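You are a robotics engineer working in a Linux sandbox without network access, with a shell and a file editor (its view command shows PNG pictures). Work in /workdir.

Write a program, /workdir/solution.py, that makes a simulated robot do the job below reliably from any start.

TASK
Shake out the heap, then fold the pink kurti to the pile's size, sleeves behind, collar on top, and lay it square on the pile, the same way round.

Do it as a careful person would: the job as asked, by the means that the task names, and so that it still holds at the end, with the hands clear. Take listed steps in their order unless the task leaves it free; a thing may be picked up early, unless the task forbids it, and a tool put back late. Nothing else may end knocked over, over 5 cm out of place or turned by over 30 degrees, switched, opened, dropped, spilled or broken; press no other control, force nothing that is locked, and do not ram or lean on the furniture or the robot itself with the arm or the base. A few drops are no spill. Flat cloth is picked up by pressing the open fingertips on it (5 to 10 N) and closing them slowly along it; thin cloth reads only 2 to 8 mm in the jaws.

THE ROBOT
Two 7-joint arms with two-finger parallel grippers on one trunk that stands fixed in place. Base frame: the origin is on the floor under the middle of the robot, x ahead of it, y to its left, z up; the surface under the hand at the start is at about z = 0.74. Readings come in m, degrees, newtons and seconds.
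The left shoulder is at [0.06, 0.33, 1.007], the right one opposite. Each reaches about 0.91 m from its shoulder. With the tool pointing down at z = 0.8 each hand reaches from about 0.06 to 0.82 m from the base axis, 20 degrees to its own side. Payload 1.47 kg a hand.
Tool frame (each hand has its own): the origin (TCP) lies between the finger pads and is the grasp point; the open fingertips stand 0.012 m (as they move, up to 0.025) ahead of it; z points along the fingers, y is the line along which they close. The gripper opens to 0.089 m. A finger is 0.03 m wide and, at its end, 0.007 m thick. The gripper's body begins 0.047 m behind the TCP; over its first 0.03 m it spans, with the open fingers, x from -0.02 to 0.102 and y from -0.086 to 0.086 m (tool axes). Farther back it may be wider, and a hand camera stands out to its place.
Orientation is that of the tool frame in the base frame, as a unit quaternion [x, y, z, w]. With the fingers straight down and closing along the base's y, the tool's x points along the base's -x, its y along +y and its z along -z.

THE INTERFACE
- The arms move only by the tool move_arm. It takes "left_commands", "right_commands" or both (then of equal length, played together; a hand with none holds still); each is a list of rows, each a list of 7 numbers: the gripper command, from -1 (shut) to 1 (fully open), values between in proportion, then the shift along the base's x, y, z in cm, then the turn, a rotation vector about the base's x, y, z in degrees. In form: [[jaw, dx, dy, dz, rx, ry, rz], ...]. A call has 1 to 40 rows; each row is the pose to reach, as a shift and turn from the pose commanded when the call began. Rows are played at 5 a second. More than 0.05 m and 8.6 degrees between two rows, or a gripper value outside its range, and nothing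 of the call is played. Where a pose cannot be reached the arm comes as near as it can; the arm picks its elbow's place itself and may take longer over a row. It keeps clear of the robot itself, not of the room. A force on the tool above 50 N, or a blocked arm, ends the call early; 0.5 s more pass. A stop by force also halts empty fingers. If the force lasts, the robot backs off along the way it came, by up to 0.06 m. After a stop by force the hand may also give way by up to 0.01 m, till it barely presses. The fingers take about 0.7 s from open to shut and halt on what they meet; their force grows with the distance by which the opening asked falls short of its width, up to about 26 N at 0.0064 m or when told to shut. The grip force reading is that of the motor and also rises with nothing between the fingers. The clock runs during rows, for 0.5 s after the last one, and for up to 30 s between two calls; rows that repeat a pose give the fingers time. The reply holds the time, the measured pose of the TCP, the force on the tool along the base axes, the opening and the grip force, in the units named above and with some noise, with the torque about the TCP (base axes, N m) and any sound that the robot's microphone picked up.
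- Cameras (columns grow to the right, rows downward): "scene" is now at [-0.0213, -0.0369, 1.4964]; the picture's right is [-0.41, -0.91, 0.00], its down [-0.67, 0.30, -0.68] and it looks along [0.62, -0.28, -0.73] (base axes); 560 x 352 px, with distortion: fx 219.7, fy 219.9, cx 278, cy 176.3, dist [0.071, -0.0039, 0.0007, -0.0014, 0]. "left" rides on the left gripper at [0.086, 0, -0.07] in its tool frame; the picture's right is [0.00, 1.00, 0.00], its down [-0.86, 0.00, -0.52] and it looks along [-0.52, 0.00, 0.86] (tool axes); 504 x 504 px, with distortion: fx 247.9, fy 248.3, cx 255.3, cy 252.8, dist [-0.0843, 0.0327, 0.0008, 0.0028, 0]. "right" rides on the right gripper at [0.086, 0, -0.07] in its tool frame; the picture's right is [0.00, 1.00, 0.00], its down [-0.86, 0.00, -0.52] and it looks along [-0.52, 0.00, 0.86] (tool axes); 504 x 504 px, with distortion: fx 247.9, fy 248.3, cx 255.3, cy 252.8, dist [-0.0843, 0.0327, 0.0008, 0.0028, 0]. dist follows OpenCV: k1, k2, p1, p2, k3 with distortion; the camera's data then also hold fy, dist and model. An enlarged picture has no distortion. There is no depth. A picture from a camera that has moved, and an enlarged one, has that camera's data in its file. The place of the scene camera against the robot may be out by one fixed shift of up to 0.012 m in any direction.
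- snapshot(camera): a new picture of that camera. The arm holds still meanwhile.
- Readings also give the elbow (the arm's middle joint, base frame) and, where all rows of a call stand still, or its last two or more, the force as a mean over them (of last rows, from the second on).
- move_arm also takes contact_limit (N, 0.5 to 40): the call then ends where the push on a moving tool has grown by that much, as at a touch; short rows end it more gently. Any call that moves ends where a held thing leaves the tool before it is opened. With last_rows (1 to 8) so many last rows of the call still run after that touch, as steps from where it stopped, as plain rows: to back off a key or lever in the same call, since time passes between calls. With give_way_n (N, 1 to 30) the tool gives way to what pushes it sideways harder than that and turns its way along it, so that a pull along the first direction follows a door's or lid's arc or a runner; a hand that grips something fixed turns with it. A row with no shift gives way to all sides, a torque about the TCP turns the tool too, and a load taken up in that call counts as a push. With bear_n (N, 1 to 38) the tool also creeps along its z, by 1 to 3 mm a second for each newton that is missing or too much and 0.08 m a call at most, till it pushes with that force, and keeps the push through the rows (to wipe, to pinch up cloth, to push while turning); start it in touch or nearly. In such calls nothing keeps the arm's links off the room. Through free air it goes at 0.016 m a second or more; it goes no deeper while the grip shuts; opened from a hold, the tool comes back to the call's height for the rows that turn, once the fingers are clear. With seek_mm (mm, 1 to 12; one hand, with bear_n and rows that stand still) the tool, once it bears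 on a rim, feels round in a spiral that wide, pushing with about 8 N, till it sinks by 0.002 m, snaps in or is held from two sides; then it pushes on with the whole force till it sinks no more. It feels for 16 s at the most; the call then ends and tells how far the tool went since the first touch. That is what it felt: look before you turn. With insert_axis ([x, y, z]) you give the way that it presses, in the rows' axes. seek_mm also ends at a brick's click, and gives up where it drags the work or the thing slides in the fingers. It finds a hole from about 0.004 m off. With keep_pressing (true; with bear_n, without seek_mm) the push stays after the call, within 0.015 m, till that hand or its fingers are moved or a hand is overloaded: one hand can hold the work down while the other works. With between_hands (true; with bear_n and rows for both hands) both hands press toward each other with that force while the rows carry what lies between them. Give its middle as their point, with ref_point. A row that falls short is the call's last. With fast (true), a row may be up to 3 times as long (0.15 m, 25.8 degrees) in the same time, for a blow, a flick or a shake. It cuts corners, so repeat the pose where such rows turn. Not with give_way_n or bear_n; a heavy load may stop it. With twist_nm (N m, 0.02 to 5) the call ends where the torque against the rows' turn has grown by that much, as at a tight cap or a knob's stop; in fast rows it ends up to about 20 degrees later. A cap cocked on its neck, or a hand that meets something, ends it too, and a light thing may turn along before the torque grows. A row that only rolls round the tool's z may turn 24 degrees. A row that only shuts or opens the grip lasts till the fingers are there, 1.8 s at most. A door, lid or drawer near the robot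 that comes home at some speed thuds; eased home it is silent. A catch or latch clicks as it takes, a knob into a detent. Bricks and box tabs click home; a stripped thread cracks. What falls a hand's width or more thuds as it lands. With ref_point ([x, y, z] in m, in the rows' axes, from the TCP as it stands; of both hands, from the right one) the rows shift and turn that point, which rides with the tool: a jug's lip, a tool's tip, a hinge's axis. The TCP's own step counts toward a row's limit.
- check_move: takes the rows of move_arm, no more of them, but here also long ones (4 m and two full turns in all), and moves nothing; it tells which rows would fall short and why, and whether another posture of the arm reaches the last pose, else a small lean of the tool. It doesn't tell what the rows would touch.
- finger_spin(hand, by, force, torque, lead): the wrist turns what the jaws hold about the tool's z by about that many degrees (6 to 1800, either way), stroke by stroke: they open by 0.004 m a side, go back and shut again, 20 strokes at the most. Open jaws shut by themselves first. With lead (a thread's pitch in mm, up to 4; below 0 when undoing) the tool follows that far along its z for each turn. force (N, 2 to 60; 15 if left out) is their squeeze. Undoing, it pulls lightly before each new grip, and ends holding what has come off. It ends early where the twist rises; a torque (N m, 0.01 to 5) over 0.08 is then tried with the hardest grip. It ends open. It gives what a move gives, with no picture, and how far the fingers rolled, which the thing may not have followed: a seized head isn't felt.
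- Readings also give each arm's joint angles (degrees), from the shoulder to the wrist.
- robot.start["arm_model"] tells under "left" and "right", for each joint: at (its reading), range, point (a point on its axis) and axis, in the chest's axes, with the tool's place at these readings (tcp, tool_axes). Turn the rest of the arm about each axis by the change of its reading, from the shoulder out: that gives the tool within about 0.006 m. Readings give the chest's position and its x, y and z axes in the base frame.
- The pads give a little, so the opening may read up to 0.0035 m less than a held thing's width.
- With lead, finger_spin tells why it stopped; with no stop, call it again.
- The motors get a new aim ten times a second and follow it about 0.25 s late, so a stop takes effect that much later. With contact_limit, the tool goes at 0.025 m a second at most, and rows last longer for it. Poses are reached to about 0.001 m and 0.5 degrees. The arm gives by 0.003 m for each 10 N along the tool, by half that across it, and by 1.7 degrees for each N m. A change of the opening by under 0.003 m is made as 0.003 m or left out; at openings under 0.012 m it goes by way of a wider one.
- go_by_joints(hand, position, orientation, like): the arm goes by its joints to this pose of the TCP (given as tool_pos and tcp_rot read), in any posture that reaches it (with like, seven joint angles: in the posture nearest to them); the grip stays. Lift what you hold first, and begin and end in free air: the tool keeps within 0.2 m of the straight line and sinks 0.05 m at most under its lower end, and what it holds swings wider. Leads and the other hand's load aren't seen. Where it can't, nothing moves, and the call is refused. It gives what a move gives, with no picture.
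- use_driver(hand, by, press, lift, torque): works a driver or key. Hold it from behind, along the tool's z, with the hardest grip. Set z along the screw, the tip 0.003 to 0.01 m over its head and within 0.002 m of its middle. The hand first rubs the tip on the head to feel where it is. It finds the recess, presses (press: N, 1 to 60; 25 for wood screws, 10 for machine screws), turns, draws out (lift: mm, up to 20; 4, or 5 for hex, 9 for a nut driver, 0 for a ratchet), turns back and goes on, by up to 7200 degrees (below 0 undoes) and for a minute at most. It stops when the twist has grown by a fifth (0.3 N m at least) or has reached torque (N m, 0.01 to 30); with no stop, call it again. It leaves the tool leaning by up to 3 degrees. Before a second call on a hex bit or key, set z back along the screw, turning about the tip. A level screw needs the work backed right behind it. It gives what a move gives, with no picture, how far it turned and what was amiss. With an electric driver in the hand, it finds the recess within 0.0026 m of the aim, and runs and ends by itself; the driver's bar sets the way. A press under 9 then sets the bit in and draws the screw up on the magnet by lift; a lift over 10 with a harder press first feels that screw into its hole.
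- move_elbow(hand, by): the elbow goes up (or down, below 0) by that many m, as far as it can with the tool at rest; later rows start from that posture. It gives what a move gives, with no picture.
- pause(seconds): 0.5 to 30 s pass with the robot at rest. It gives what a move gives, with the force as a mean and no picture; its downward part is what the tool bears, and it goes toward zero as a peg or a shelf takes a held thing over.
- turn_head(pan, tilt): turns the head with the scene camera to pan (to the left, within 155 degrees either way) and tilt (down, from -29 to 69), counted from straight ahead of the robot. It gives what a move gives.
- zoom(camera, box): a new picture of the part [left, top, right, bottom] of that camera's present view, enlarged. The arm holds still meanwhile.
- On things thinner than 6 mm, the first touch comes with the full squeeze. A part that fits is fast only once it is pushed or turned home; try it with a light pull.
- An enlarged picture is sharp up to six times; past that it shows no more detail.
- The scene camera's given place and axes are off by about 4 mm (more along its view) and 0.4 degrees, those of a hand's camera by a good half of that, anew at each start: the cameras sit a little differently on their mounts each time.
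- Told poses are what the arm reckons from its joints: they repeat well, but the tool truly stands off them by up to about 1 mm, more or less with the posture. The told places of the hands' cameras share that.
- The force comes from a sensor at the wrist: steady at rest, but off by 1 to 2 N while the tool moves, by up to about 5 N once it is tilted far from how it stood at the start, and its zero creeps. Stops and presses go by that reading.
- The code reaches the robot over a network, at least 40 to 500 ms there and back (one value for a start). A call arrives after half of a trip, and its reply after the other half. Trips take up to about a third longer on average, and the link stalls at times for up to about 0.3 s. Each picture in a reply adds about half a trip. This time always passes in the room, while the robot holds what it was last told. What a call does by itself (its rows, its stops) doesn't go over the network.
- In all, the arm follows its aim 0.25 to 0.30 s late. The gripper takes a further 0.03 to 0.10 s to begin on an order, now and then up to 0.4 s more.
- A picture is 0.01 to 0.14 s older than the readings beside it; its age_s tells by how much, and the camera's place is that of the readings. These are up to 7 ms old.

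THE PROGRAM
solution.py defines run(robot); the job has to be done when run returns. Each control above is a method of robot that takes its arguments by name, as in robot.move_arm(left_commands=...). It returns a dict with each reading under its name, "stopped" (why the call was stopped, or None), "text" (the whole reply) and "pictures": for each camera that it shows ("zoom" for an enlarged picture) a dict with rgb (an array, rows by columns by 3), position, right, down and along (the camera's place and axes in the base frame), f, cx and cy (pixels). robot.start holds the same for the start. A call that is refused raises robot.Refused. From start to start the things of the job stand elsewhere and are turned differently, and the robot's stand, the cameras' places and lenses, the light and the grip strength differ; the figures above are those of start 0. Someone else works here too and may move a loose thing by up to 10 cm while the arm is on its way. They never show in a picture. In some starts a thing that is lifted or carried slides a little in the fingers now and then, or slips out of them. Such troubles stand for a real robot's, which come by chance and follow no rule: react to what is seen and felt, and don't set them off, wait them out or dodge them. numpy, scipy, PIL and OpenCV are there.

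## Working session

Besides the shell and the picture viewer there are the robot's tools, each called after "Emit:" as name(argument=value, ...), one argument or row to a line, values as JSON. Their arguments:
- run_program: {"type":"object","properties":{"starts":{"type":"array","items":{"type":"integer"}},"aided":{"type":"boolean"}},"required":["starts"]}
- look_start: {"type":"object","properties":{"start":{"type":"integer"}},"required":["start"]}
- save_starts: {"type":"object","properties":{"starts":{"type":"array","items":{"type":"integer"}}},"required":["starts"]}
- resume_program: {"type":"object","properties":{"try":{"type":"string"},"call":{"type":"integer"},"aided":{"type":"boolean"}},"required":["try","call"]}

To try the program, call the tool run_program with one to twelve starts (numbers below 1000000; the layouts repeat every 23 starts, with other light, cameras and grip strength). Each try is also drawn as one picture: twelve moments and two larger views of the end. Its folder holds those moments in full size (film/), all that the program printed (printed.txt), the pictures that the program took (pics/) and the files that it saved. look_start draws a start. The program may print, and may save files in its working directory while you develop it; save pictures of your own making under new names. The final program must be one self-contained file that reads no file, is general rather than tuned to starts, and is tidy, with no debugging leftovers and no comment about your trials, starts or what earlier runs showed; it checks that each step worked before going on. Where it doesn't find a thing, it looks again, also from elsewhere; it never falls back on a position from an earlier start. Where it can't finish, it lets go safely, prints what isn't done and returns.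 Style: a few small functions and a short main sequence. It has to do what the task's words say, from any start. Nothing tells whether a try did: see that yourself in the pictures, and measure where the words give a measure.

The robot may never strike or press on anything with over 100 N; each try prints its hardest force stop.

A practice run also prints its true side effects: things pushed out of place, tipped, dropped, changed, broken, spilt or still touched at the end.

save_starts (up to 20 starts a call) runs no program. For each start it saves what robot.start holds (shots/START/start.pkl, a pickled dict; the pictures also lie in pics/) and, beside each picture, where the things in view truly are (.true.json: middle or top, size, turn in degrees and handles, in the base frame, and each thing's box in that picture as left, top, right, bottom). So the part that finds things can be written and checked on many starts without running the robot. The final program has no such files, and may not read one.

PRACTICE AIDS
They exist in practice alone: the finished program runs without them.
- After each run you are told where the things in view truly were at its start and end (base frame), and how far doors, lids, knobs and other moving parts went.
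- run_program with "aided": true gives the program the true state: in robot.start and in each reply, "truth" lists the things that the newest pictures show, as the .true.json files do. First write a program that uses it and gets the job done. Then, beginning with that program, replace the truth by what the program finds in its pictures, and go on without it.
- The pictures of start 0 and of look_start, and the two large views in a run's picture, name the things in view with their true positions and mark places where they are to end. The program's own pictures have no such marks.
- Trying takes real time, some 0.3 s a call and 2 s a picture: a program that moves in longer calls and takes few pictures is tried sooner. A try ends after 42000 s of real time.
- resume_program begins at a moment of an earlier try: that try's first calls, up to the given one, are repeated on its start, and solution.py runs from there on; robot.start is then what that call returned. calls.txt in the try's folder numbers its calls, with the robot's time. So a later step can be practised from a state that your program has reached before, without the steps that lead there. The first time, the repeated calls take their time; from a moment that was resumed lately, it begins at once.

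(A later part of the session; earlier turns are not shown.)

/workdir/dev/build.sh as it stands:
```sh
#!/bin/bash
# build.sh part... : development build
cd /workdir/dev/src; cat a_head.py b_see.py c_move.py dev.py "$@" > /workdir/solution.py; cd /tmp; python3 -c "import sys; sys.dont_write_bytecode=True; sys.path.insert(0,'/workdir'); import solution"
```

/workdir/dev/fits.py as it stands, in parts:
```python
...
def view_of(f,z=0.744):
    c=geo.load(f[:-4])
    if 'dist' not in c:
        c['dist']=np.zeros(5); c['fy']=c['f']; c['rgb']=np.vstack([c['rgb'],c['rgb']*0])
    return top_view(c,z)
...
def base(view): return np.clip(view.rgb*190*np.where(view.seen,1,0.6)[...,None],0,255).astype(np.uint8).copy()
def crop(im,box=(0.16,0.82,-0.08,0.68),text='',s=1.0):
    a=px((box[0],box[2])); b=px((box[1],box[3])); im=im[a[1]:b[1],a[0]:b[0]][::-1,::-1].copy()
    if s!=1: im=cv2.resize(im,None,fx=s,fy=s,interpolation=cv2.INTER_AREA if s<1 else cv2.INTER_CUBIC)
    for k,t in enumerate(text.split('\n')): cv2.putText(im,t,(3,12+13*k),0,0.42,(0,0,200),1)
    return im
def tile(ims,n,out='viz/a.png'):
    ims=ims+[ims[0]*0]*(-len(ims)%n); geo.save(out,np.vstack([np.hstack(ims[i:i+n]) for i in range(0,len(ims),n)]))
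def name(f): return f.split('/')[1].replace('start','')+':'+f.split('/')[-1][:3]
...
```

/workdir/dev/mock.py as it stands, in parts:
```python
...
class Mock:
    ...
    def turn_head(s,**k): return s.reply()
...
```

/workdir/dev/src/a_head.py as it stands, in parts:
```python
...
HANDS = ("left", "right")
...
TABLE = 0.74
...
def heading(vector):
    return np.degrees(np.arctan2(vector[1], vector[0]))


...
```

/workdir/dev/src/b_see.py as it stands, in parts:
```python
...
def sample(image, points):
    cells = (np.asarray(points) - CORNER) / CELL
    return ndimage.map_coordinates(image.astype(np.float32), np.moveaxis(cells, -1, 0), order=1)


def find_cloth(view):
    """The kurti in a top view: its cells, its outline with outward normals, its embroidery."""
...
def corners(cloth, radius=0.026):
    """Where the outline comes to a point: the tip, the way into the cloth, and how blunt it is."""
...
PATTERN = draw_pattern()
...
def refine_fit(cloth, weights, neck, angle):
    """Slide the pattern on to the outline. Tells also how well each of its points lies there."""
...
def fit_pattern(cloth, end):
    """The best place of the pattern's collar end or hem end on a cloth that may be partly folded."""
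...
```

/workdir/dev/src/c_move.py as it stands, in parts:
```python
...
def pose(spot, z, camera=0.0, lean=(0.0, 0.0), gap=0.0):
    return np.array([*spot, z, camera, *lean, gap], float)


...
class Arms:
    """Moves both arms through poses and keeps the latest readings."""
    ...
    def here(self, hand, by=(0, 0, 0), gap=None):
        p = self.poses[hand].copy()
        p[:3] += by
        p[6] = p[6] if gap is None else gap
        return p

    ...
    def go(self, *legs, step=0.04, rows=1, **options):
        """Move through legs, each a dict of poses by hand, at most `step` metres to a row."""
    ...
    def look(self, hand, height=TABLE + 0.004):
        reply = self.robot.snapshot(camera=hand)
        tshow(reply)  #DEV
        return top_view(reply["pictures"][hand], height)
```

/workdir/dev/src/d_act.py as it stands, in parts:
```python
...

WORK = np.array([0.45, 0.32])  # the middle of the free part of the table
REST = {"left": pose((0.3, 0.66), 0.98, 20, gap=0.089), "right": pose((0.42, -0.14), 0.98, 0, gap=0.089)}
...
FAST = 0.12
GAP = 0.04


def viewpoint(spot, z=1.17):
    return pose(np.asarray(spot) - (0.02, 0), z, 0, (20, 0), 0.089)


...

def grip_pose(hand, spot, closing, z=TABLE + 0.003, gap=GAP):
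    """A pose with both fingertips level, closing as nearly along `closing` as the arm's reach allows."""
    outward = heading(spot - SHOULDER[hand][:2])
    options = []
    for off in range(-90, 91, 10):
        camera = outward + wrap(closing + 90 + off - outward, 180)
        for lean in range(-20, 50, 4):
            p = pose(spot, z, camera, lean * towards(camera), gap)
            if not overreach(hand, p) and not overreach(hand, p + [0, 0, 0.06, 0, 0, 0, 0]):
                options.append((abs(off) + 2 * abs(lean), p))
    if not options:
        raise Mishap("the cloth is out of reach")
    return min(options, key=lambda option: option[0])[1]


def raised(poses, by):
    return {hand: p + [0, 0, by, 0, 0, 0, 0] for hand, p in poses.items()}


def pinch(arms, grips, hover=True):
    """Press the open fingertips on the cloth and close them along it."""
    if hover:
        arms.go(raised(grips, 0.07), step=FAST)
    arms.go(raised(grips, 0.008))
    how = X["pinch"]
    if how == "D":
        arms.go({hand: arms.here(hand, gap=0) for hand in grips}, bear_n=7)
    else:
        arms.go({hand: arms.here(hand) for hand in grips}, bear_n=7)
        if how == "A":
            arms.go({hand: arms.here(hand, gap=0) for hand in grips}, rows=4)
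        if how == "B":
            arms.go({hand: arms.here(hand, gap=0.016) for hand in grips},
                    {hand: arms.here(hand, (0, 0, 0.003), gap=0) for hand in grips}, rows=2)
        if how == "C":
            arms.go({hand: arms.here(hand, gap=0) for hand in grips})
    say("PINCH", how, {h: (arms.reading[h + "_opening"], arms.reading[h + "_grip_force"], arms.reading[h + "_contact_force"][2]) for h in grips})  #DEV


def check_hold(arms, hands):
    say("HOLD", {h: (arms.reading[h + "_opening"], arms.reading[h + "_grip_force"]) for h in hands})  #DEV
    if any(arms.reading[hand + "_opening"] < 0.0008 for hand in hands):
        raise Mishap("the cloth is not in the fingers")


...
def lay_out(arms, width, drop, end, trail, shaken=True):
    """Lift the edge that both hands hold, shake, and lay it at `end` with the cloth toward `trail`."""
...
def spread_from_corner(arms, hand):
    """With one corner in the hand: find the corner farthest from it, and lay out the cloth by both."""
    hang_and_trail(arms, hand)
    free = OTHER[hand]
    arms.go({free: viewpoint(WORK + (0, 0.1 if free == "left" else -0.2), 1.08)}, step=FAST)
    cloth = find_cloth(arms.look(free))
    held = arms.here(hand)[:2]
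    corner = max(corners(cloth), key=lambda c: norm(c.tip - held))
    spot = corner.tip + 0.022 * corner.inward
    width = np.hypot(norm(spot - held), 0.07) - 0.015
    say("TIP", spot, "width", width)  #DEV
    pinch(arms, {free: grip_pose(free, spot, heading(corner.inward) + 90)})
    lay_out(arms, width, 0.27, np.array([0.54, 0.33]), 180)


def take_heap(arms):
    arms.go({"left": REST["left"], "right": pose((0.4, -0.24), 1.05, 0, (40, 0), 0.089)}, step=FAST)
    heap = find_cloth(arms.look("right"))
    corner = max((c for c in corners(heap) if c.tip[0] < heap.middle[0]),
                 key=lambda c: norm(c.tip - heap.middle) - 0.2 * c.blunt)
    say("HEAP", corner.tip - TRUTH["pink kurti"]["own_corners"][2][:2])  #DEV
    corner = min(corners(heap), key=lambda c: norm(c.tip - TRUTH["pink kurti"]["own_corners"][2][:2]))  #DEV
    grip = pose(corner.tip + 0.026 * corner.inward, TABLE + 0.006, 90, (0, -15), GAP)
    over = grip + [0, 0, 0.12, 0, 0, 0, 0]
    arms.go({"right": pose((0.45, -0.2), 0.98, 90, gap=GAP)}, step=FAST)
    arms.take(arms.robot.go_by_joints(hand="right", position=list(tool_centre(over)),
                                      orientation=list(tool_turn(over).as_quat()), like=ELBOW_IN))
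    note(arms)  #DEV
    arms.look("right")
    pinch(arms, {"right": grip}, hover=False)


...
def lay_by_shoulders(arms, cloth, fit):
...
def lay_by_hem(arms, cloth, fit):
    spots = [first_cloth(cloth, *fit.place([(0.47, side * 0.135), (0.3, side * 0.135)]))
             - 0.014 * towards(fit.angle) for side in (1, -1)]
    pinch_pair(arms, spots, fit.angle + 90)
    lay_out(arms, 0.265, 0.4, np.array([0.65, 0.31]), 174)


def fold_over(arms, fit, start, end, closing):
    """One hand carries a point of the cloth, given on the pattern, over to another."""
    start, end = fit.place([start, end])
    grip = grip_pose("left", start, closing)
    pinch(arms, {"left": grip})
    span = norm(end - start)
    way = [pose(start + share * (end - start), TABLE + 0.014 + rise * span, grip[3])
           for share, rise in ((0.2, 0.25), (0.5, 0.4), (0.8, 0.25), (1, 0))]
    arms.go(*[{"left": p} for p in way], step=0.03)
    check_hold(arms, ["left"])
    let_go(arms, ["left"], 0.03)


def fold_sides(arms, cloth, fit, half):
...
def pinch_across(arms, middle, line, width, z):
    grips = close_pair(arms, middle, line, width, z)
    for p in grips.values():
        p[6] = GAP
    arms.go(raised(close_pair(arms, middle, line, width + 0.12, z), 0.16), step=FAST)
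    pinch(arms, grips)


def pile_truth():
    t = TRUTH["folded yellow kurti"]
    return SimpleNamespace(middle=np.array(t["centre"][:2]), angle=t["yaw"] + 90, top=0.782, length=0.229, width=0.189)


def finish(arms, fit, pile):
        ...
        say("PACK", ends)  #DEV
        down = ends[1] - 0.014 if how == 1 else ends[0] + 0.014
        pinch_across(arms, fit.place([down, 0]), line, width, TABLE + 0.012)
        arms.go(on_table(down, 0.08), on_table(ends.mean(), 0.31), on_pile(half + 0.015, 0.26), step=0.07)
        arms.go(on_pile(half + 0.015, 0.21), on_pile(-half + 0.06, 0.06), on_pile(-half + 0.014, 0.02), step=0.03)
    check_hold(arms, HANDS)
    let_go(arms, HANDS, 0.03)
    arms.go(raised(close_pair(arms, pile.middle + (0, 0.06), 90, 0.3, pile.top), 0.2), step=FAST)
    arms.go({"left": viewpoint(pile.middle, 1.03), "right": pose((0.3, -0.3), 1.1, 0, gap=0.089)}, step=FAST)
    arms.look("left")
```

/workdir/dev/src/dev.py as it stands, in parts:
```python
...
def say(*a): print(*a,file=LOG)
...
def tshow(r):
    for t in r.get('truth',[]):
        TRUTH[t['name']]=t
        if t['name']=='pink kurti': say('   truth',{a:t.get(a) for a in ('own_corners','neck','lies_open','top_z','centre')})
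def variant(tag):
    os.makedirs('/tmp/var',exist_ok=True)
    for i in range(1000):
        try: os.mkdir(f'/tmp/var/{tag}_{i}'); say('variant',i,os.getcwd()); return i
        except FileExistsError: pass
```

View /workdir/runs/008_start1/film.png

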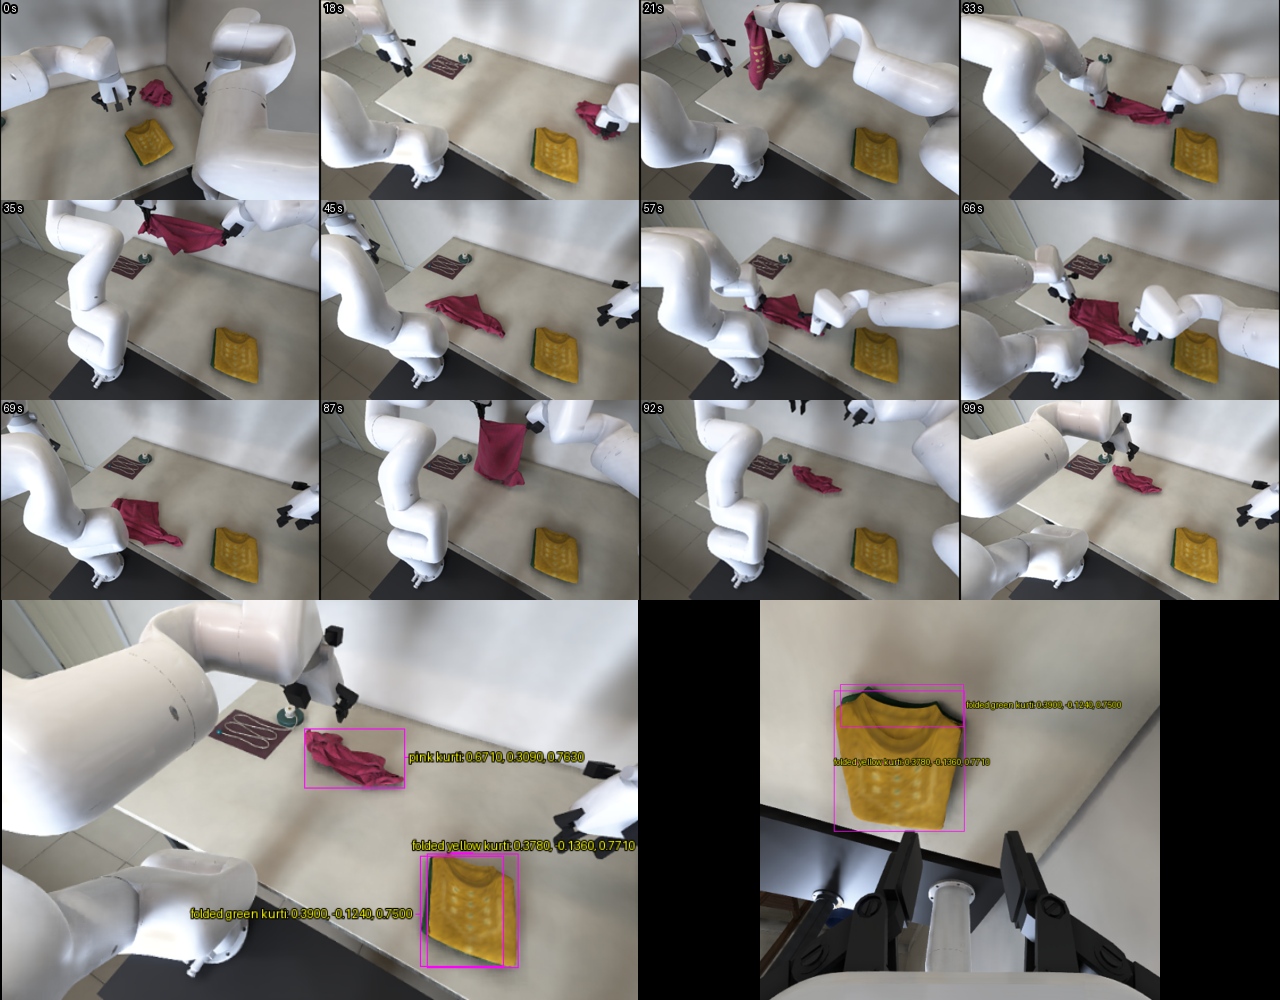

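```bash
cd /workdir; python3 - <<'E'
import re
s=open('dev/src/d_act.py').read()
a=s.index('def viewpoint'); b=s.index('def grip_pose')
s=s[:a]+'''def viewpoint(spot, z=1.22):
    return pose(np.asarray(spot) - (0.07, 0), z, 0, (12, 0), 0.089)


def survey(arms):
    """Find the kurti on the free part of the table, else on the right part."""
    arms.go({"left": viewpoint(WORK), "right": REST["right"]}, step=FAST)
    cloth = find_cloth(arms.look("left"))
    if cloth and not cloth.whole and cloth.middle[1] > 0.05:
        arms.go({"left": viewpoint(np.clip(cloth.middle, (0.36, 0.2), (0.56, 0.45)))}, step=FAST)
        cloth = find_cloth(arms.look("left"))
    return cloth


'''+s[b:]
s=s.replace("WORK = np.array([0.45, 0.32])","WORK = np.array([0.46, 0.32])")
a=s.index('def pinch(');b=s.index('def check_hold')
s=s[:a]+'''def pinch(arms, grips, hover=True):
    """Press the open fingertips on the cloth and close them along it."""
    if hover:
        arms.go(raised(grips, 0.07), step=FAST)
    arms.go(raised(grips, 0.004))
    still = {hand: arms.here(hand) for hand in grips}
    arms.go(still, {hand: arms.here(hand, gap=0) for hand in grips}, rows=3, bear_n=7)
    say("PINCH", {h: (grips[h][6], round(arms.poses[h][2], 4), arms.reading[h + "_opening"], arms.reading[h + "_grip_force"], arms.reading[h + "_contact_force"][2]) for h in grips})  #DEV
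    check_hold(arms, grips)


'''+s[b:]
s=s.replace("GAP = 0.04\n","GAP = 0.05\n")
s=s.replace("viewpoint(WORK + (0, 0.1 if free == \"left\" else -0.2), 1.08)","viewpoint(WORK + (-0.04, 0.1 if free == \"left\" else -0.2), 1.15)")
s=s.replace("corner.tip + 0.026 * corner.inward, TABLE + 0.006, 90","corner.tip + 0.033 * corner.inward, TABLE + 0.004, 90")
s=s.replace("grip = grip_pose(\"left\", start, closing)","grip = grip_pose(\"left\", start, closing, gap=X['gap'])")
s=s.replace("p[6] = GAP\n","p[6] = X['gap']\n")
s=s.replace("lay_out(arms, width, 0.27, np.array([0.54, 0.33]), 180)","lay_out(arms, width, 0.27, *[(np.array([0.56, 0.33]), 180), (np.array([0.36, 0.33]), 0)][X['first']])")
s=s.replace("viewpoint(pile.middle, 1.03)","viewpoint(pile.middle, 1.05)")
open('dev/src/d_act.py','w').write(s)
E
cat > dev/src/e12.py <<'E'
def recover(A):
    held=[h for h in HANDS if A.poses[h][6]<0.012 and A.reading[h+'_opening']>0.0008]
    up={h:A.here(h,(0,0,max(0,0.88-A.poses[h][2])),0 if h in held[:1] else 0.05) for h in HANDS}
    A.go({h:A.here(h,gap=up[h][6]) for h in HANDS},up)
    return held[0] if held else None
def run(robot):
    v=variant('e12'); A=arms=Arms(robot); tshow(robot.start); robot.turn_head(pan=20,tilt=52)
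    X.update(first=v%2,u=[0.12,0.15,0.18][v%3],close=90*(v<6),fclose=90*((v//3)%2),finish=1+(v//2)%3,gap=[0.04,0.03][(v//4)%2]); say('X',X)
    hand=None; shaken=False; lays=0
    for k in range(9):
      try:
        if hand:
            h,hand=hand,None; spread_from_corner(A,h); shaken=True; continue
        cloth=survey(A) if k else None
        if cloth is None or cloth.middle[1]<0.05:
            take_heap(A); hand='right'; continue
        top=fit_pattern(cloth,'collar'); hem=fit_pattern(cloth,'hem')
        inside=sample(cloth.mask,top.place(PATTERN.inside)); body=abs(PATTERN.inside[:,1])<0.15
        say('FIT',k,'collar %.2f'%top.score,top.neck,round(top.angle),top.face_up,'hem %.2f'%hem.score,round(hem.angle),'body %.2f sleeves %.2f'%(inside[body].mean(),inside[~body].mean()))
        if lays>=2 and top.score>0.4 and inside[body].mean()>0.88 and not top.face_up and abs(top.angle)<40:
            fit=refine_fit(cloth,np.where(PATTERN.names=='sleeve',0.1,1.0),top.neck,top.angle)
            fold_sides(A,cloth,fit,0.092)
            finish(A,fit,pile_truth()); break
        if A.reading['t']>170: break
        if hem.score>0.72 and top.score<0.6: lay_by_hem(A,cloth,hem); lays+=1
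        elif top.score>0.45: lay_by_shoulders(A,cloth,top); lays+=2
        else:
            c=max(corners(cloth),key=lambda c:c.tip[1])
            pinch(A,{'left':grip_pose('left',c.tip+0.022*c.inward,heading(c.inward)+90)}); hand='left'
      except Mishap as e:
        say('MISHAP',e)
        if lays>=2 and 'fold' in traceback.format_exc()+'' or 'finish' in traceback.format_exc(): break
        try: hand=recover(A)
        except Mishap as e: say('MISHAP in recover',e); break
      except Exception: say('CRASH',traceback.format_exc()); break
E
dev/build.sh d_act.py e12.py; python3 dev/mock.py 0 3 4 2>&1 | tail -30
```

```text
REACH right [0.59 0.1  0.95] 0.073 [ 175.  -56. -112.   67.  -46.   75.  137.] pinch_across
REACH right [0.63 0.15 0.93] 0.111 [ 175.  -67. -104.   62.  -61.   68.  158.] pinch_across
REACH right [0.63 0.18 0.89] 0.118 [175. -76. -99.  64. -74.  64. 162.] pinch
REACH right [0.63 0.21 0.84] 0.143 [175. -84. -96.  64. -85.  59. 165.] pinch
REACH right [0.63 0.21 0.82] 0.147 [175. -88. -93.  63. -90.  60. 165.] pinch
REACH right [0.63 0.21 0.8 ] 0.147 [175. -92. -92.  63. -94.  60. 165.] pinch
REACH right [0.63 0.21 0.78] 0.144 [175. -95. -91.  63. -97.  59. 166.] pinch
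REACH right [0.63 0.21 0.78] 0.144 [175. -95. -90.  63. -98.  59. 165.] pinch
REACH right [0.63 0.21 0.78] 0.144 [175. -96. -90.  63. -98.  60. 165.] pinch
REACH right [0.63 0.21 0.78] 0.144 [175. -96. -90.  63. -99.  60. 165.] pinch
REACH right [0.63 0.21 0.78] 0.143 [175. -96. -89.  64. -99.  60. 165.] pinch
REACH right [0.63 0.21 0.78] 0.143 [175. -96. -89.  64. -99.  60. 165.] pinch
REACH right [0.63 0.21 0.78] 0.143 [175. -96. -89.  64. -99.  60. 165.] pinch
REACH right [0.63 0.21 0.84] 0.141 [175. -89. -88.  64. -94.  64. 166.] finish
REACH right [0.59 0.22 0.89] 0.134 [175. -83. -88.  68. -88.  69. 169.] finish
REACH right [0.55 0.22 0.93] 0.14 [175. -76. -88.  70. -81.  74. 172.] finish
REACH right [0.52 0.23 0.98] 0.157 [175. -69. -89.  70. -73.  79. 174.] finish
REACH right [0.48 0.23 1.03] 0.182 [175. -61. -90.  68. -64.  83. 175.] finish
REACH right [0.44 0.23 1.07] 0.175 [175. -53. -93.  69. -55.  82. 175.] finish
REACH right [0.46 0.17 1.07] 0.058 [175. -52. -90.  75. -52.  82. 171.] finish
variant 0 t 126
variant 3 t 126
REACH left [ 0.34 -0.1   1.08] 0.021 [-107.    5.  164.  109.   -1.   62.  175.] finish
REACH left [ 0.31 -0.11  1.05] 0.037 [-111.    5.  172.  112.   -1.   58.  175.] finish
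REACH left [ 0.29 -0.13  1.03] 0.053 [-112.    4.  175.  115.   -2.   55.  175.] finish
REACH left [ 0.26 -0.14  1.01] 0.074 [-108.    3.  175.  118.   -3.   51.  175.] finish
REACH left [ 0.29 -0.13  0.99] 0.054 [-112.    2.  175.  120.   -2.   48.  175.] finish
REACH left [ 0.31 -0.11  0.97] 0.034 [-115.    2.  175.  123.   -1.   45.  175.] finish
REACH left [ 0.34 -0.1   0.95] 0.013 [-117.    1.  174.  124.    1.   42.  175.] finish
variant 4 t 112
```

Emit:
run_program(
  starts=[0,1,2,3,4,5,6,7,8,9,10,11],
  aided=true,
)

```text
start 0: the program ran to its end; ended at 149 s after 66 calls; force stops 0; side effects: child kurti is still touched; picture: runs/012_start0/film.png
truly, at the start (base frame, m): pink kurti middle [0.662, -0.377, 0.772], its own corners (two of the hem, then the upper outer ends) [[0.661, -0.298, 0.741], [0.666, -0.371, 0.741], [0.562, -0.422, 0.741], [0.742, -0.326, 0.741]], the middle of its top edge [0.636, -0.46, 0.745], 21% lying open; folded yellow kurti middle [0.389, -0.077, 0.771], turned -81.0 degrees; folded green kurti middle [0.4, -0.066, 0.75], turned -83.0 degrees
truly, at the end (base frame, m): pink kurti middle [0.427, 0.331, 0.746], its own corners (two of the hem, then the upper outer ends) [[0.668, 0.426, 0.754], [0.623, 0.169, 0.747], [0.317, 0.263, 0.761], [0.345, 0.556, 0.749]], the middle of its top edge [0.228, 0.328, 0.742], 76% lying open; folded yellow kurti middle [0.389, -0.077, 0.771], turned -81.0 degrees; folded green kurti middle [0.4, -0.066, 0.75], turned -83.0 degrees

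start 1: the program ran to its end; ended at 161 s after 66 calls; force stops 0; side effects: none; picture: runs/012_start1/film.png
truly, at the start (base frame, m): pink kurti middle [0.675, -0.288, 0.772], its own corners (two of the hem, then the upper outer ends) [[0.676, -0.208, 0.741], [0.679, -0.281, 0.741], [0.573, -0.33, 0.741], [0.756, -0.238, 0.741]], the middle of its top edge [0.646, -0.37, 0.745], 21% lying open; folded yellow kurti middle [0.378, -0.136, 0.771], turned -80.0 degrees; folded green kurti middle [0.39, -0.124, 0.75], turned -83.0 degrees
truly, at the end (base frame, m): pink kurti middle [0.433, 0.36, 0.748], its own corners (two of the hem, then the upper outer ends) [[0.671, 0.463, 0.742], [0.575, 0.161, 0.751], [0.365, 0.35, 0.753], [0.359, 0.487, 0.741]], the middle of its top edge [0.243, 0.344, 0.742], 67% lying open; folded yellow kurti middle [0.378, -0.136, 0.771], turned -80.0 degrees; folded green kurti middle [0.39, -0.124, 0.75], turned -83.0 degrees

start 2: the program ran to its end; ended at 152 s after 57 calls; force stops 0; side effects: none; picture: runs/012_start2/film.png
truly, at the start (base frame, m): pink kurti middle [0.681, -0.305, 0.772], its own corners (two of the hem, then the upper outer ends) [[0.673, -0.226, 0.741], [0.685, -0.298, 0.741], [0.585, -0.358, 0.741], [0.756, -0.246, 0.741]], the middle of its top edge [0.662, -0.389, 0.745], 21% lying open; folded yellow kurti middle [0.401, -0.092, 0.771], turned -89.0 degrees; folded green kurti middle [0.412, -0.088, 0.75], turned -92.0 degrees
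truly, at the end (base frame, m): pink kurti middle [0.434, 0.358, 0.747], its own corners (two of the hem, then the upper outer ends) [[0.675, 0.462, 0.742], [0.573, 0.159, 0.747], [0.377, 0.339, 0.749], [0.361, 0.483, 0.745]], the middle of its top edge [0.245, 0.34, 0.742], 70% lying open; folded yellow kurti middle [0.401, -0.092, 0.771], turned -89.0 degrees; folded green kurti middle [0.412, -0.088, 0.75], turned -92.0 degrees; reel holder middle [0.78, 0.59, 0.763], turned -90.0 degrees; pearl thread middle [0.658, 0.663, 0.745]

start 3: the program ran to its end; ended at 125 s after 54 calls; force stops 0; side effects: child kurti is still touched; picture: runs/012_start3/film.png
truly, at the start (base frame, m): pink kurti middle [0.674, -0.287, 0.772], its own corners (two of the hem, then the upper outer ends) [[0.678, -0.207, 0.741], [0.678, -0.28, 0.741], [0.571, -0.325, 0.741], [0.756, -0.24, 0.741]], the middle of its top edge [0.642, -0.368, 0.745], 21% lying open; folded yellow kurti middle [0.398, -0.107, 0.771], turned -93.0 degrees; folded green kurti middle [0.408, -0.106, 0.75], turned -95.0 degrees
truly, at the end (base frame, m): pink kurti middle [0.419, 0.336, 0.747], its own corners (two of the hem, then the upper outer ends) [[0.664, 0.428, 0.752], [0.575, 0.131, 0.741], [0.322, 0.293, 0.761], [0.348, 0.477, 0.741]], the middle of its top edge [0.224, 0.331, 0.742], 74% lying open; folded yellow kurti middle [0.398, -0.107, 0.771], turned -93.0 degrees; folded green kurti middle [0.408, -0.106, 0.75], turned -95.0 degrees

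start 4: the program ran to its end; ended at 140 s after 57 calls; force stops 0; side effects: child kurti is still touched; picture: runs/012_start4/film.png
truly, at the start (base frame, m): pink kurti middle [0.69, -0.316, 0.772], its own corners (two of the hem, then the upper outer ends) [[0.668, -0.239, 0.741], [0.692, -0.308, 0.741], [0.604, -0.385, 0.741], [0.753, -0.245, 0.741]], the middle of its top edge [0.686, -0.403, 0.745], 20% lying open; folded yellow kurti middle [0.4, -0.147, 0.771], turned -59.0 degrees; folded green kurti middle [0.406, -0.142, 0.75], turned -62.0 degrees
truly, at the end (base frame, m): pink kurti middle [0.422, 0.357, 0.747], its own corners (two of the hem, then the upper outer ends) [[0.657, 0.462, 0.743], [0.593, 0.168, 0.752], [0.326, 0.33, 0.75], [0.352, 0.493, 0.741]], the middle of its top edge [0.223, 0.347, 0.742], 70% lying open; folded yellow kurti middle [0.4, -0.147, 0.771], turned -59.0 degrees; folded green kurti middle [0.406, -0.142, 0.75], turned -62.0 degrees

start 5: the program ran to its end; ended at 104 s after 48 calls; force stops 0; side effects: none; picture: runs/012_start5/film.png
truly, at the start (base frame, m): pink kurti middle [0.686, -0.347, 0.772], its own corners (two of the hem, then the upper outer ends) [[0.666, -0.27, 0.741], [0.688, -0.34, 0.741], [0.599, -0.415, 0.741], [0.75, -0.278, 0.741]], the middle of its top edge [0.68, -0.434, 0.745], 21% lying open; folded yellow kurti middle [0.443, -0.08, 0.771], turned -64.0 degrees; folded green kurti middle [0.45, -0.075, 0.75], turned -67.0 degrees
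truly, at the end (base frame, m): pink kurti middle [0.444, 0.361, 0.748], its own corners (two of the hem, then the upper outer ends) [[0.689, 0.429, 0.742], [0.572, 0.146, 0.742], [0.364, 0.342, 0.755], [0.391, 0.499, 0.741]], the middle of its top edge [0.252, 0.356, 0.742], 69% lying open; folded yellow kurti middle [0.443, -0.08, 0.771], turned -64.0 degrees; folded green kurti middle [0.45, -0.075, 0.75], turned -67.0 degrees; reel holder middle [0.78, 0.59, 0.763], turned -90.0 degrees

start 6: the program ran to its end; ended at 120 s after 50 calls; force stops 0; side effects: child kurti is still touched; picture: runs/012_start6/film.png
truly, at the start (base frame, m): pink kurti middle [0.667, -0.291, 0.772], its own corners (two of the hem, then the upper outer ends) [[0.641, -0.216, 0.741], [0.668, -0.284, 0.741], [0.586, -0.366, 0.741], [0.726, -0.217, 0.741]], the middle of its top edge [0.668, -0.378, 0.745], 21% lying open; folded yellow kurti middle [0.463, -0.099, 0.771], turned -91.0 degrees; folded green kurti middle [0.473, -0.097, 0.75], turned -94.0 degrees
truly, at the end (base frame, m): pink kurti middle [0.45, 0.354, 0.747], its own corners (two of the hem, then the upper outer ends) [[0.672, 0.441, 0.742], [0.595, 0.151, 0.751], [0.366, 0.344, 0.75], [0.415, 0.491, 0.741]], the middle of its top edge [0.252, 0.362, 0.742], 71% lying open; folded yellow kurti middle [0.463, -0.099, 0.771], turned -91.0 degrees; folded green kurti middle [0.473, -0.097, 0.75], turned -94.0 degrees; reel holder middle [0.78, 0.59, 0.763], turned -90.0 degrees

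start 7: the program ran to its end; ended at 178 s after 70 calls; force stops 0; side effects: none; picture: runs/012_start7/film.png
truly, at the start (base frame, m): pink kurti middle [0.648, -0.333, 0.772], its own corners (two of the hem, then the upper outer ends) [[0.666, -0.256, 0.741], [0.653, -0.328, 0.741], [0.54, -0.354, 0.741], [0.737, -0.302, 0.741]], the middle of its top edge [0.603, -0.408, 0.745], 20% lying open; folded yellow kurti middle [0.425, -0.099, 0.771], turned -61.0 degrees; folded green kurti middle [0.431, -0.094, 0.75], turned -64.0 degrees
truly, at the end (base frame, m): pink kurti middle [0.448, 0.341, 0.75], its own corners (two of the hem, then the upper outer ends) [[0.327, 0.536, 0.772], [0.545, 0.392, 0.757], [0.368, 0.123, 0.751], [0.521, 0.444, 0.743]], the middle of its top edge [0.547, 0.206, 0.742], 50% lying open; folded yellow kurti middle [0.425, -0.099, 0.771], turned -61.0 degrees; folded green kurti middle [0.431, -0.094, 0.75], turned -64.0 degrees

start 8: the program ran to its end; ended at 138 s after 59 calls; force stops 0; side effects: none; picture: runs/012_start8/film.png
truly, at the start (base frame, m): pink kurti middle [0.656, -0.368, 0.772], its own corners (two of the hem, then the upper outer ends) [[0.662, -0.289, 0.741], [0.66, -0.362, 0.741], [0.552, -0.404, 0.741], [0.739, -0.323, 0.741]], the middle of its top edge [0.623, -0.448, 0.745], 21% lying open; folded yellow kurti middle [0.449, -0.1, 0.771], turned -62.0 degrees; folded green kurti middle [0.456, -0.096, 0.75], turned -65.0 degrees
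truly, at the end (base frame, m): pink kurti middle [0.432, 0.342, 0.747], its own corners (two of the hem, then the upper outer ends) [[0.673, 0.436, 0.742], [0.608, 0.188, 0.746], [0.332, 0.368, 0.765], [0.382, 0.53, 0.747]], the middle of its top edge [0.239, 0.34, 0.742], 69% lying open; folded yellow kurti middle [0.449, -0.1, 0.771], turned -62.0 degrees; folded green kurti middle [0.456, -0.096, 0.75], turned -65.0 degrees

start 9: the program ran to its end; ended at 172 s after 77 calls; force stops 0; side effects: none; picture: runs/012_start9/film.png
truly, at the start (base frame, m): pink kurti middle [0.659, -0.269, 0.772], its own corners (two of the hem, then the upper outer ends) [[0.669, -0.191, 0.741], [0.663, -0.263, 0.741], [0.553, -0.3, 0.741], [0.745, -0.23, 0.741]], the middle of its top edge [0.621, -0.348, 0.745], 21% lying open; folded yellow kurti middle [0.389, -0.096, 0.771], turned -91.0 degrees; folded green kurti middle [0.399, -0.095, 0.75], turned -94.0 degrees
truly, at the end (base frame, m): pink kurti middle [0.434, 0.33, 0.745], its own corners (two of the hem, then the upper outer ends) [[0.673, 0.466, 0.752], [0.643, 0.166, 0.744], [0.316, 0.198, 0.741], [0.382, 0.446, 0.741]], the middle of its top edge [0.24, 0.347, 0.742], 88% lying open; folded yellow kurti middle [0.389, -0.096, 0.771], turned -91.0 degrees; folded green kurti middle [0.399, -0.095, 0.75], turned -94.0 degrees; pearl thread middle [0.657, 0.663, 0.745]; teal end bead middle [0.585, 0.761, 0.749], turned 90.0 degrees

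start 10: the program ran to its end; ended at 120 s after 57 calls; force stops 0; side effects: none; picture: runs/012_start10/film.png
truly, at the start (base frame, m): pink kurti middle [0.663, -0.378, 0.772], its own corners (two of the hem, then the upper outer ends) [[0.656, -0.299, 0.741], [0.667, -0.371, 0.741], [0.567, -0.431, 0.741], [0.738, -0.32, 0.741]], the middle of its top edge [0.644, -0.462, 0.745], 20% lying open; folded yellow kurti middle [0.433, -0.093, 0.771], turned -109.0 degrees; folded green kurti middle [0.442, -0.091, 0.75], turned -111.0 degrees
truly, at the end (base frame, m): pink kurti middle [0.44, 0.367, 0.747], its own corners (two of the hem, then the upper outer ends) [[0.683, 0.46, 0.752], [0.575, 0.167, 0.754], [0.363, 0.357, 0.749], [0.38, 0.51, 0.741]], the middle of its top edge [0.243, 0.357, 0.742], 69% lying open; folded yellow kurti middle [0.433, -0.093, 0.771], turned -109.0 degrees; folded green kurti middle [0.442, -0.091, 0.75], turned -111.0 degrees

start 11: the program ran to its end; ended at 74 s after 40 calls; force stops 0; side effects: none; picture: runs/012_start11/film.png
truly, at the start (base frame, m): pink kurti middle [0.686, -0.285, 0.772], its own corners (two of the hem, then the upper outer ends) [[0.654, -0.212, 0.741], [0.687, -0.277, 0.741], [0.61, -0.365, 0.741], [0.739, -0.206, 0.741]], the middle of its top edge [0.693, -0.371, 0.745], 21% lying open; folded yellow kurti middle [0.399, -0.14, 0.771], turned -100.0 degrees; folded green kurti middle [0.409, -0.143, 0.75], turned -102.0 degrees
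truly, at the end (base frame, m): pink kurti middle [0.472, 0.3, 0.747], its own corners (two of the hem, then the upper outer ends) [[0.355, 0.535, 0.742], [0.536, 0.351, 0.742], [0.354, 0.156, 0.748], [0.644, 0.409, 0.741]], the middle of its top edge [0.582, 0.165, 0.744], 60% lying open; folded yellow kurti middle [0.399, -0.14, 0.771], turned -100.0 degrees; folded green kurti middle [0.409, -0.143, 0.75], turned -102.0 degrees
```

```bash
cd /workdir; cat > dev/brief.py <<'E'
import sys,glob,re
for d in sorted(glob.glob(f'runs/{sys.argv[1]}_*'),key=lambda d:int(re.search(r'start(\d+)',d).group(1))):
    out=[]; L=open(d+'/log.txt').read().split('\n')
    for l in L:
        if l.startswith('X '): out.append(re.sub(r"[{}' ]",'',l[2:]))
        if l.startswith('PINCH'): out.append('P'+'/'.join('%.0f'%(1e4*float(m[0]))+('*' if float(m[1])<12 else '') for m in re.findall(r'\([^,]*, [^,]*, ([^,]*), ([^,]*),',l)))
        if l.startswith('TIP'): out.append('tip%.2f'%float(l.split()[-1]))
        if l.startswith('FIT'): out.append('\n      ['+l[4:]+']')
        if l.startswith(('MISHAP','CRASH')): out.append('<'+l[7:75]+'>')
        if l.startswith(('STRIP','PACK','NOTE')): out.append('\n      '+l.replace('array','')[:230])
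        if 'leant' in l or 'knock' in l: out.append(l.strip())
    print(d[9:],re.findall(r'real=(\d+)',' '.join(L))[-1]+'s',' '.join(out))
E
python3 dev/brief.py 012
```

```text
start0 1566s first:0,u:0.15,close:0,fclose:90,finish:3,gap:0.04 P53* tip0.36 P41 
      [2 collar 0.51 [0.318 0.394] -23 True hem 0.92 -174 body 0.55 sleeves 0.57] P65/67 
      [3 collar 0.56 [0.363 0.332] -7 False hem 0.89 -6 body 0.76 sleeves 0.55] P77/79 
      [4 collar 0.59 [0.335 0.335] -4 False hem 0.84 -5 body 0.77 sleeves 0.55] P77/60 
      [5 collar 0.70 [0.337 0.348] -6 False hem 0.82 -8 body 0.77 sleeves 0.65] P31/41 
      [6 collar 0.77 [0.226 0.335] -5 False hem 0.96 -8 body 1.00 sleeves 0.77] P43* P0 <the cloth is not in the fingers>
start1 1688s first:0,u:0.18,close:0,fclose:0,finish:2,gap:0.04 P72* tip0.36 P44 
      [2 collar 0.51 [0.324 0.412] -25 True hem 0.91 -179 body 0.61 sleeves 0.55] P52/60 
      [3 collar 0.55 [0.361 0.315] -4 False hem 0.81 -5 body 0.77 sleeves 0.54] P60/52 
      [4 collar 0.60 [0.327 0.339] -5 False hem 0.76 -7 body 0.78 sleeves 0.58] P64/68* 
      [5 collar 0.65 [0.332 0.347] -6 False hem 0.80 -7 body 0.78 sleeves 0.65] P68*/44 
      [6 collar 0.65 [0.243 0.346] -6 False hem 0.96 -6 body 0.99 sleeves 0.71] P68* P0 <the cloth is not in the fingers>
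start2 1410s first:1,u:0.15,close:90,fclose:0,finish:1,gap:0.04 P59* tip0.35 P63* !! the right forearm leant on something, up to 30 N <stopped in row 5 (right hand): the arm was blocked (forearm on somet> !! the right forearm leant on something, up to 13 N !! the right forearm leant on something, up to 35 N 
      [3 collar 0.31 [0.607 0.327] -174 False hem 0.87 -5 body 0.54 sleeves 0.26] !! the right forearm leant on something, up to 34 N P70/56 !! the right forearm leant on something, up to 58 N <stopped in row 5 (right hand): the arm was blocked (forearm on somet> !! the right forearm leant on something, up to 17 N !! the right forearm leant on something, up to 34 N 
      [5 collar 0.64 [0.293 0.344] -7 False hem 0.87 -5 body 0.88 sleeves 0.64] !! the right forearm leant on something, up to 26 N P63*/63* !! the right forearm leant on something, up to 56 N <stopped in row 4 (right hand): the arm was blocked (forearm on somet> !! the right forearm leant on something, up to 20 N !! the right forearm leant on something, up to 59 N <stopped in row 1 (right hand): the arm was blocked (forearm on somet> 
      [8 collar 0.70 [0.237 0.339] -4 False hem 0.97 -3 body 1.00 sleeves 0.75] P59* P11* <the cloth is not in the fingers>
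start3 1158s first:1,u:0.12,close:0,fclose:90,finish:2,gap:0.04 P71* tip0.37 P41 !! the right forearm leant on something, up to 33 N <stopped in row 5 (right hand): the arm was blocked (forearm on somet> !! the right forearm leant on something, up to 4 N !! the right forearm leant on something, up to 41 N <stopped in row 1 (right hand): the arm was blocked (forearm on somet> !! the right forearm leant on something, up to 24 N !! the right forearm leant on something, up to 55 N <stopped in row 1 (right hand): the arm was blocked (forearm on somet> 
      [5 collar 0.39 [0.574 0.386] -161 True hem 0.85 -8 body 0.46 sleeves 0.60] P71/76 
      [6 collar 0.66 [0.297 0.371] -10 False hem 0.87 -8 body 0.88 sleeves 0.69] P32/36 
      [7 collar 0.66 [0.224 0.341] -6 False hem 0.97 -7 body 1.00 sleeves 0.73] P43 P0 <the cloth is not in the fingers>
start4 1422s first:0,u:0.12,close:0,fclose:0,finish:1,gap:0.03 P70* tip0.37 P44 
      [2 collar 0.38 [0.278 0.314] 0 True hem 0.89 -174 body 0.66 sleeves 0.24] P67*/85* 
      [3 collar 0.45 [0.339 0.359] -10 False hem 0.86 -6 body 0.82 sleeves 0.49] P81*/70* 
      [4 collar 0.62 [0.299 0.37 ] -9 False hem 0.83 -9 body 0.86 sleeves 0.58] P33/63* 
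      [5 collar 0.67 [0.225 0.345] -7 False hem 0.96 -5 body 1.00 sleeves 0.73] P33 P0 <the cloth is not in the fingers>
start5 1047s first:1,u:0.15,close:0,fclose:0,finish:1,gap:0.03 P60 tip0.35 P64* 
      [2 collar 0.93 [0.589 0.166] 137 True hem 0.49 -172 body 0.72 sleeves 0.70] P60*/41 
      [3 collar 0.36 [0.272 0.301] 4 False hem 0.96 -4 body 0.85 sleeves 0.49] P36/43 
      [4 collar 0.69 [0.243 0.36 ] -8 False hem 0.80 -7 body 1.00 sleeves 0.64] P48 P0 <the cloth is not in the fingers>
start6 1292s first:1,u:0.18,close:0,fclose:90,finish:3,gap:0.04 P61* tip0.36 P61* !! the right forearm leant on something, up to 21 N <stopped in row 4 (right hand): the arm was blocked (forearm on somet> !! the right forearm leant on something, up to 6 N 
      [3 collar 0.83 [0.593 0.164] 139 True hem 0.59 -176 body 0.68 sleeves 0.55] P58*/70* 
      [4 collar 0.39 [0.666 0.259] 165 False hem 0.89 -8 body 0.78 sleeves 0.29] P51/64 
      [5 collar 0.66 [0.254 0.374] -11 False hem 0.88 -7 body 1.00 sleeves 0.62] P64* P3 <the cloth is not in the fingers>
start7 1938s first:1,u:0.12,close:90,fclose:90,finish:2,gap:0.04 P72* tip0.37 P49* !! the right forearm leant on something, up to 44 N <stopped in row 4 (right hand): the arm was blocked (forearm on somet> 
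      [3 collar 0.48 [0.582 0.391] -151 True hem 0.86 0 body 0.55 sleeves 0.63] P49/72* <stopped in row 5 (right hand): the held thing left the tool; the com> tip0.38 P53* 
      [5 collar 0.57 [0.546 0.25 ] 149 False hem 0.51 -179 body 0.50 sleeves 0.62] P46/57* 
      [6 collar 0.28 [0.257 0.437] -23 False hem 0.41 -38 body 0.41 sleeves 0.38] P46* tip0.39 P61* 
      [8 collar 0.55 [0.577 0.274] 162 True hem 0.56 174 body 0.50 sleeves 0.32]
start8 1480s first:0,u:0.15,close:90,fclose:90,finish:3,gap:0.03 P77* tip0.36 P63* 
      [2 collar 0.39 [0.554 0.428] -120 True hem 0.90 178 body 0.67 sleeves 0.49] P63/77* <stopped in row 4 (right hand): the held thing left the tool; the com> tip0.40 P38 
      [4 collar 0.61 [0.374 0.232] 34 False hem 0.57 -5 body 0.55 sleeves 0.62] P56*/63* 
      [5 collar 0.54 [0.243 0.328] -3 False hem 0.91 -13 body 0.97 sleeves 0.53] P38 P0 <the cloth is not in the fingers>
start9 1814s first:0,u:0.12,close:90,fclose:0,finish:1,gap:0.04 P36 tip0.35 P41 !! the right forearm leant on something, up to 17 N <stopped in row 6 (right hand): the arm was blocked (forearm on somet> !! the right forearm leant on something, up to 12 N !! the right forearm leant on something, up to 17 N 
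      [3 collar 0.36 [0.352 0.388] -33 False hem 0.84 177 body 0.54 sleeves 0.66] P60/77 
      [4 collar 0.62 [0.394 0.386] -18 False hem 0.75 -9 body 0.72 sleeves 0.56] P72*/60* <stopped in row 6 (left hand): the held thing left the tool; the comm> tip0.38 P67* 
      [6 collar 0.35 [0.375 0.196] 44 False hem 0.58 125 body 0.58 sleeves 0.19] P43 tip0.39 P60* 
      [8 collar 0.69 [0.327 0.207] 44 False hem 0.54 -2 body 0.63 sleeves 0.62] P41/31
start10 1229s first:0,u:0.18,close:90,fclose:0,finish:2,gap:0.04 P45 tip0.36 P36 
      [2 collar 0.37 [0.268 0.246] 16 True hem 0.94 -172 body 0.63 sleeves 0.26] P53/56 
      [3 collar 0.51 [0.322 0.319] -5 False hem 0.86 -6 body 0.84 sleeves 0.56] P67/53 
      [4 collar 0.71 [0.297 0.34 ] -3 False hem 0.81 -5 body 0.86 sleeves 0.74] P39/36 
      [5 collar 0.72 [0.244 0.352] -7 False hem 0.97 -8 body 1.00 sleeves 0.85] P64* P0 <the cloth is not in the fingers>
start11 757s first:1,u:0.18,close:90,fclose:90,finish:3,gap:0.03 P60* tip0.36 P60* !! the right forearm leant on something, up to 36 N <stopped in row 4 (right hand): the arm was blocked (forearm on somet> !! the right forearm leant on something, up to 10 N 
      [3 collar 0.78 [0.59 0.16] 140 True hem 0.58 -175 body 0.63 sleeves 0.53] <no cloth where it was expected> !! the right forearm leant on something, up to 5 N !! the right forearm leant on something, up to 7 N 
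      [4 collar 0.79 [0.59 0.16] 140 True hem 0.57 -175 body 0.63 sleeves 0.52] <no cloth where it was expected> 
      [5 collar 0.79 [0.59 0.16] 140 True hem 0.57 -175 body 0.63 sleeves 0.52] <no cloth where it was expected> 
      [6 collar 0.79 [0.59 0.16] 140 True hem 0.57 -174 body 0.63 sleeves 0.52] <no cloth where it was expected> 
      [7 collar 0.79 [0.59 0.16] 140 True hem 0.58 -175 body 0.63 sleeves 0.52] <no cloth where it was expected> !! the right forearm leant on something, up to 18 N !! the right forearm leant on something, up to 17 N 
      [8 collar 0.79 [0.59 0.16] 140 True hem 0.57 -175 body 0.63 sleeves 0.52] <no cloth where it was expected> !! the right forearm leant on something, up to 4 N
```

```bash
cd /workdir; cat > dev/seq.py <<'E'
import sys,glob,re; sys.path.insert(0,'/workdir/dev')
from fits import *
def seq(run,starts=None,n=8,s=0.62,sel=slice(1,None),box=(0.17,0.77,0.03,0.63),out='viz/a.png',pat='*left',pad=True,z=0.744):
    ims=[]
    for d in sorted(glob.glob(f'runs/{run}_*'),key=lambda d:int(re.search(r'start(\d+)',d).group(1))):
        if starts and int(re.search(r'start(\d+)',d).group(1)) not in starts: continue
        row=[crop(base(view_of(f,z)),box,text=name(f),s=s) for f in sorted(glob.glob(f'{d}/pics/{pat}.png'))[sel]]
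        if pad and row: row=row[:n]+[row[0]*0]*(n-len(row))
        ims+=row
    tile(ims,n,out)
if __name__=='__main__': exec('seq('+sys.argv[1]+')')
E
python3 dev/seq.py "'012',[0,1,4,10,5,6,8,9],n=7,s=0.7"
```

```text
(no output)
```

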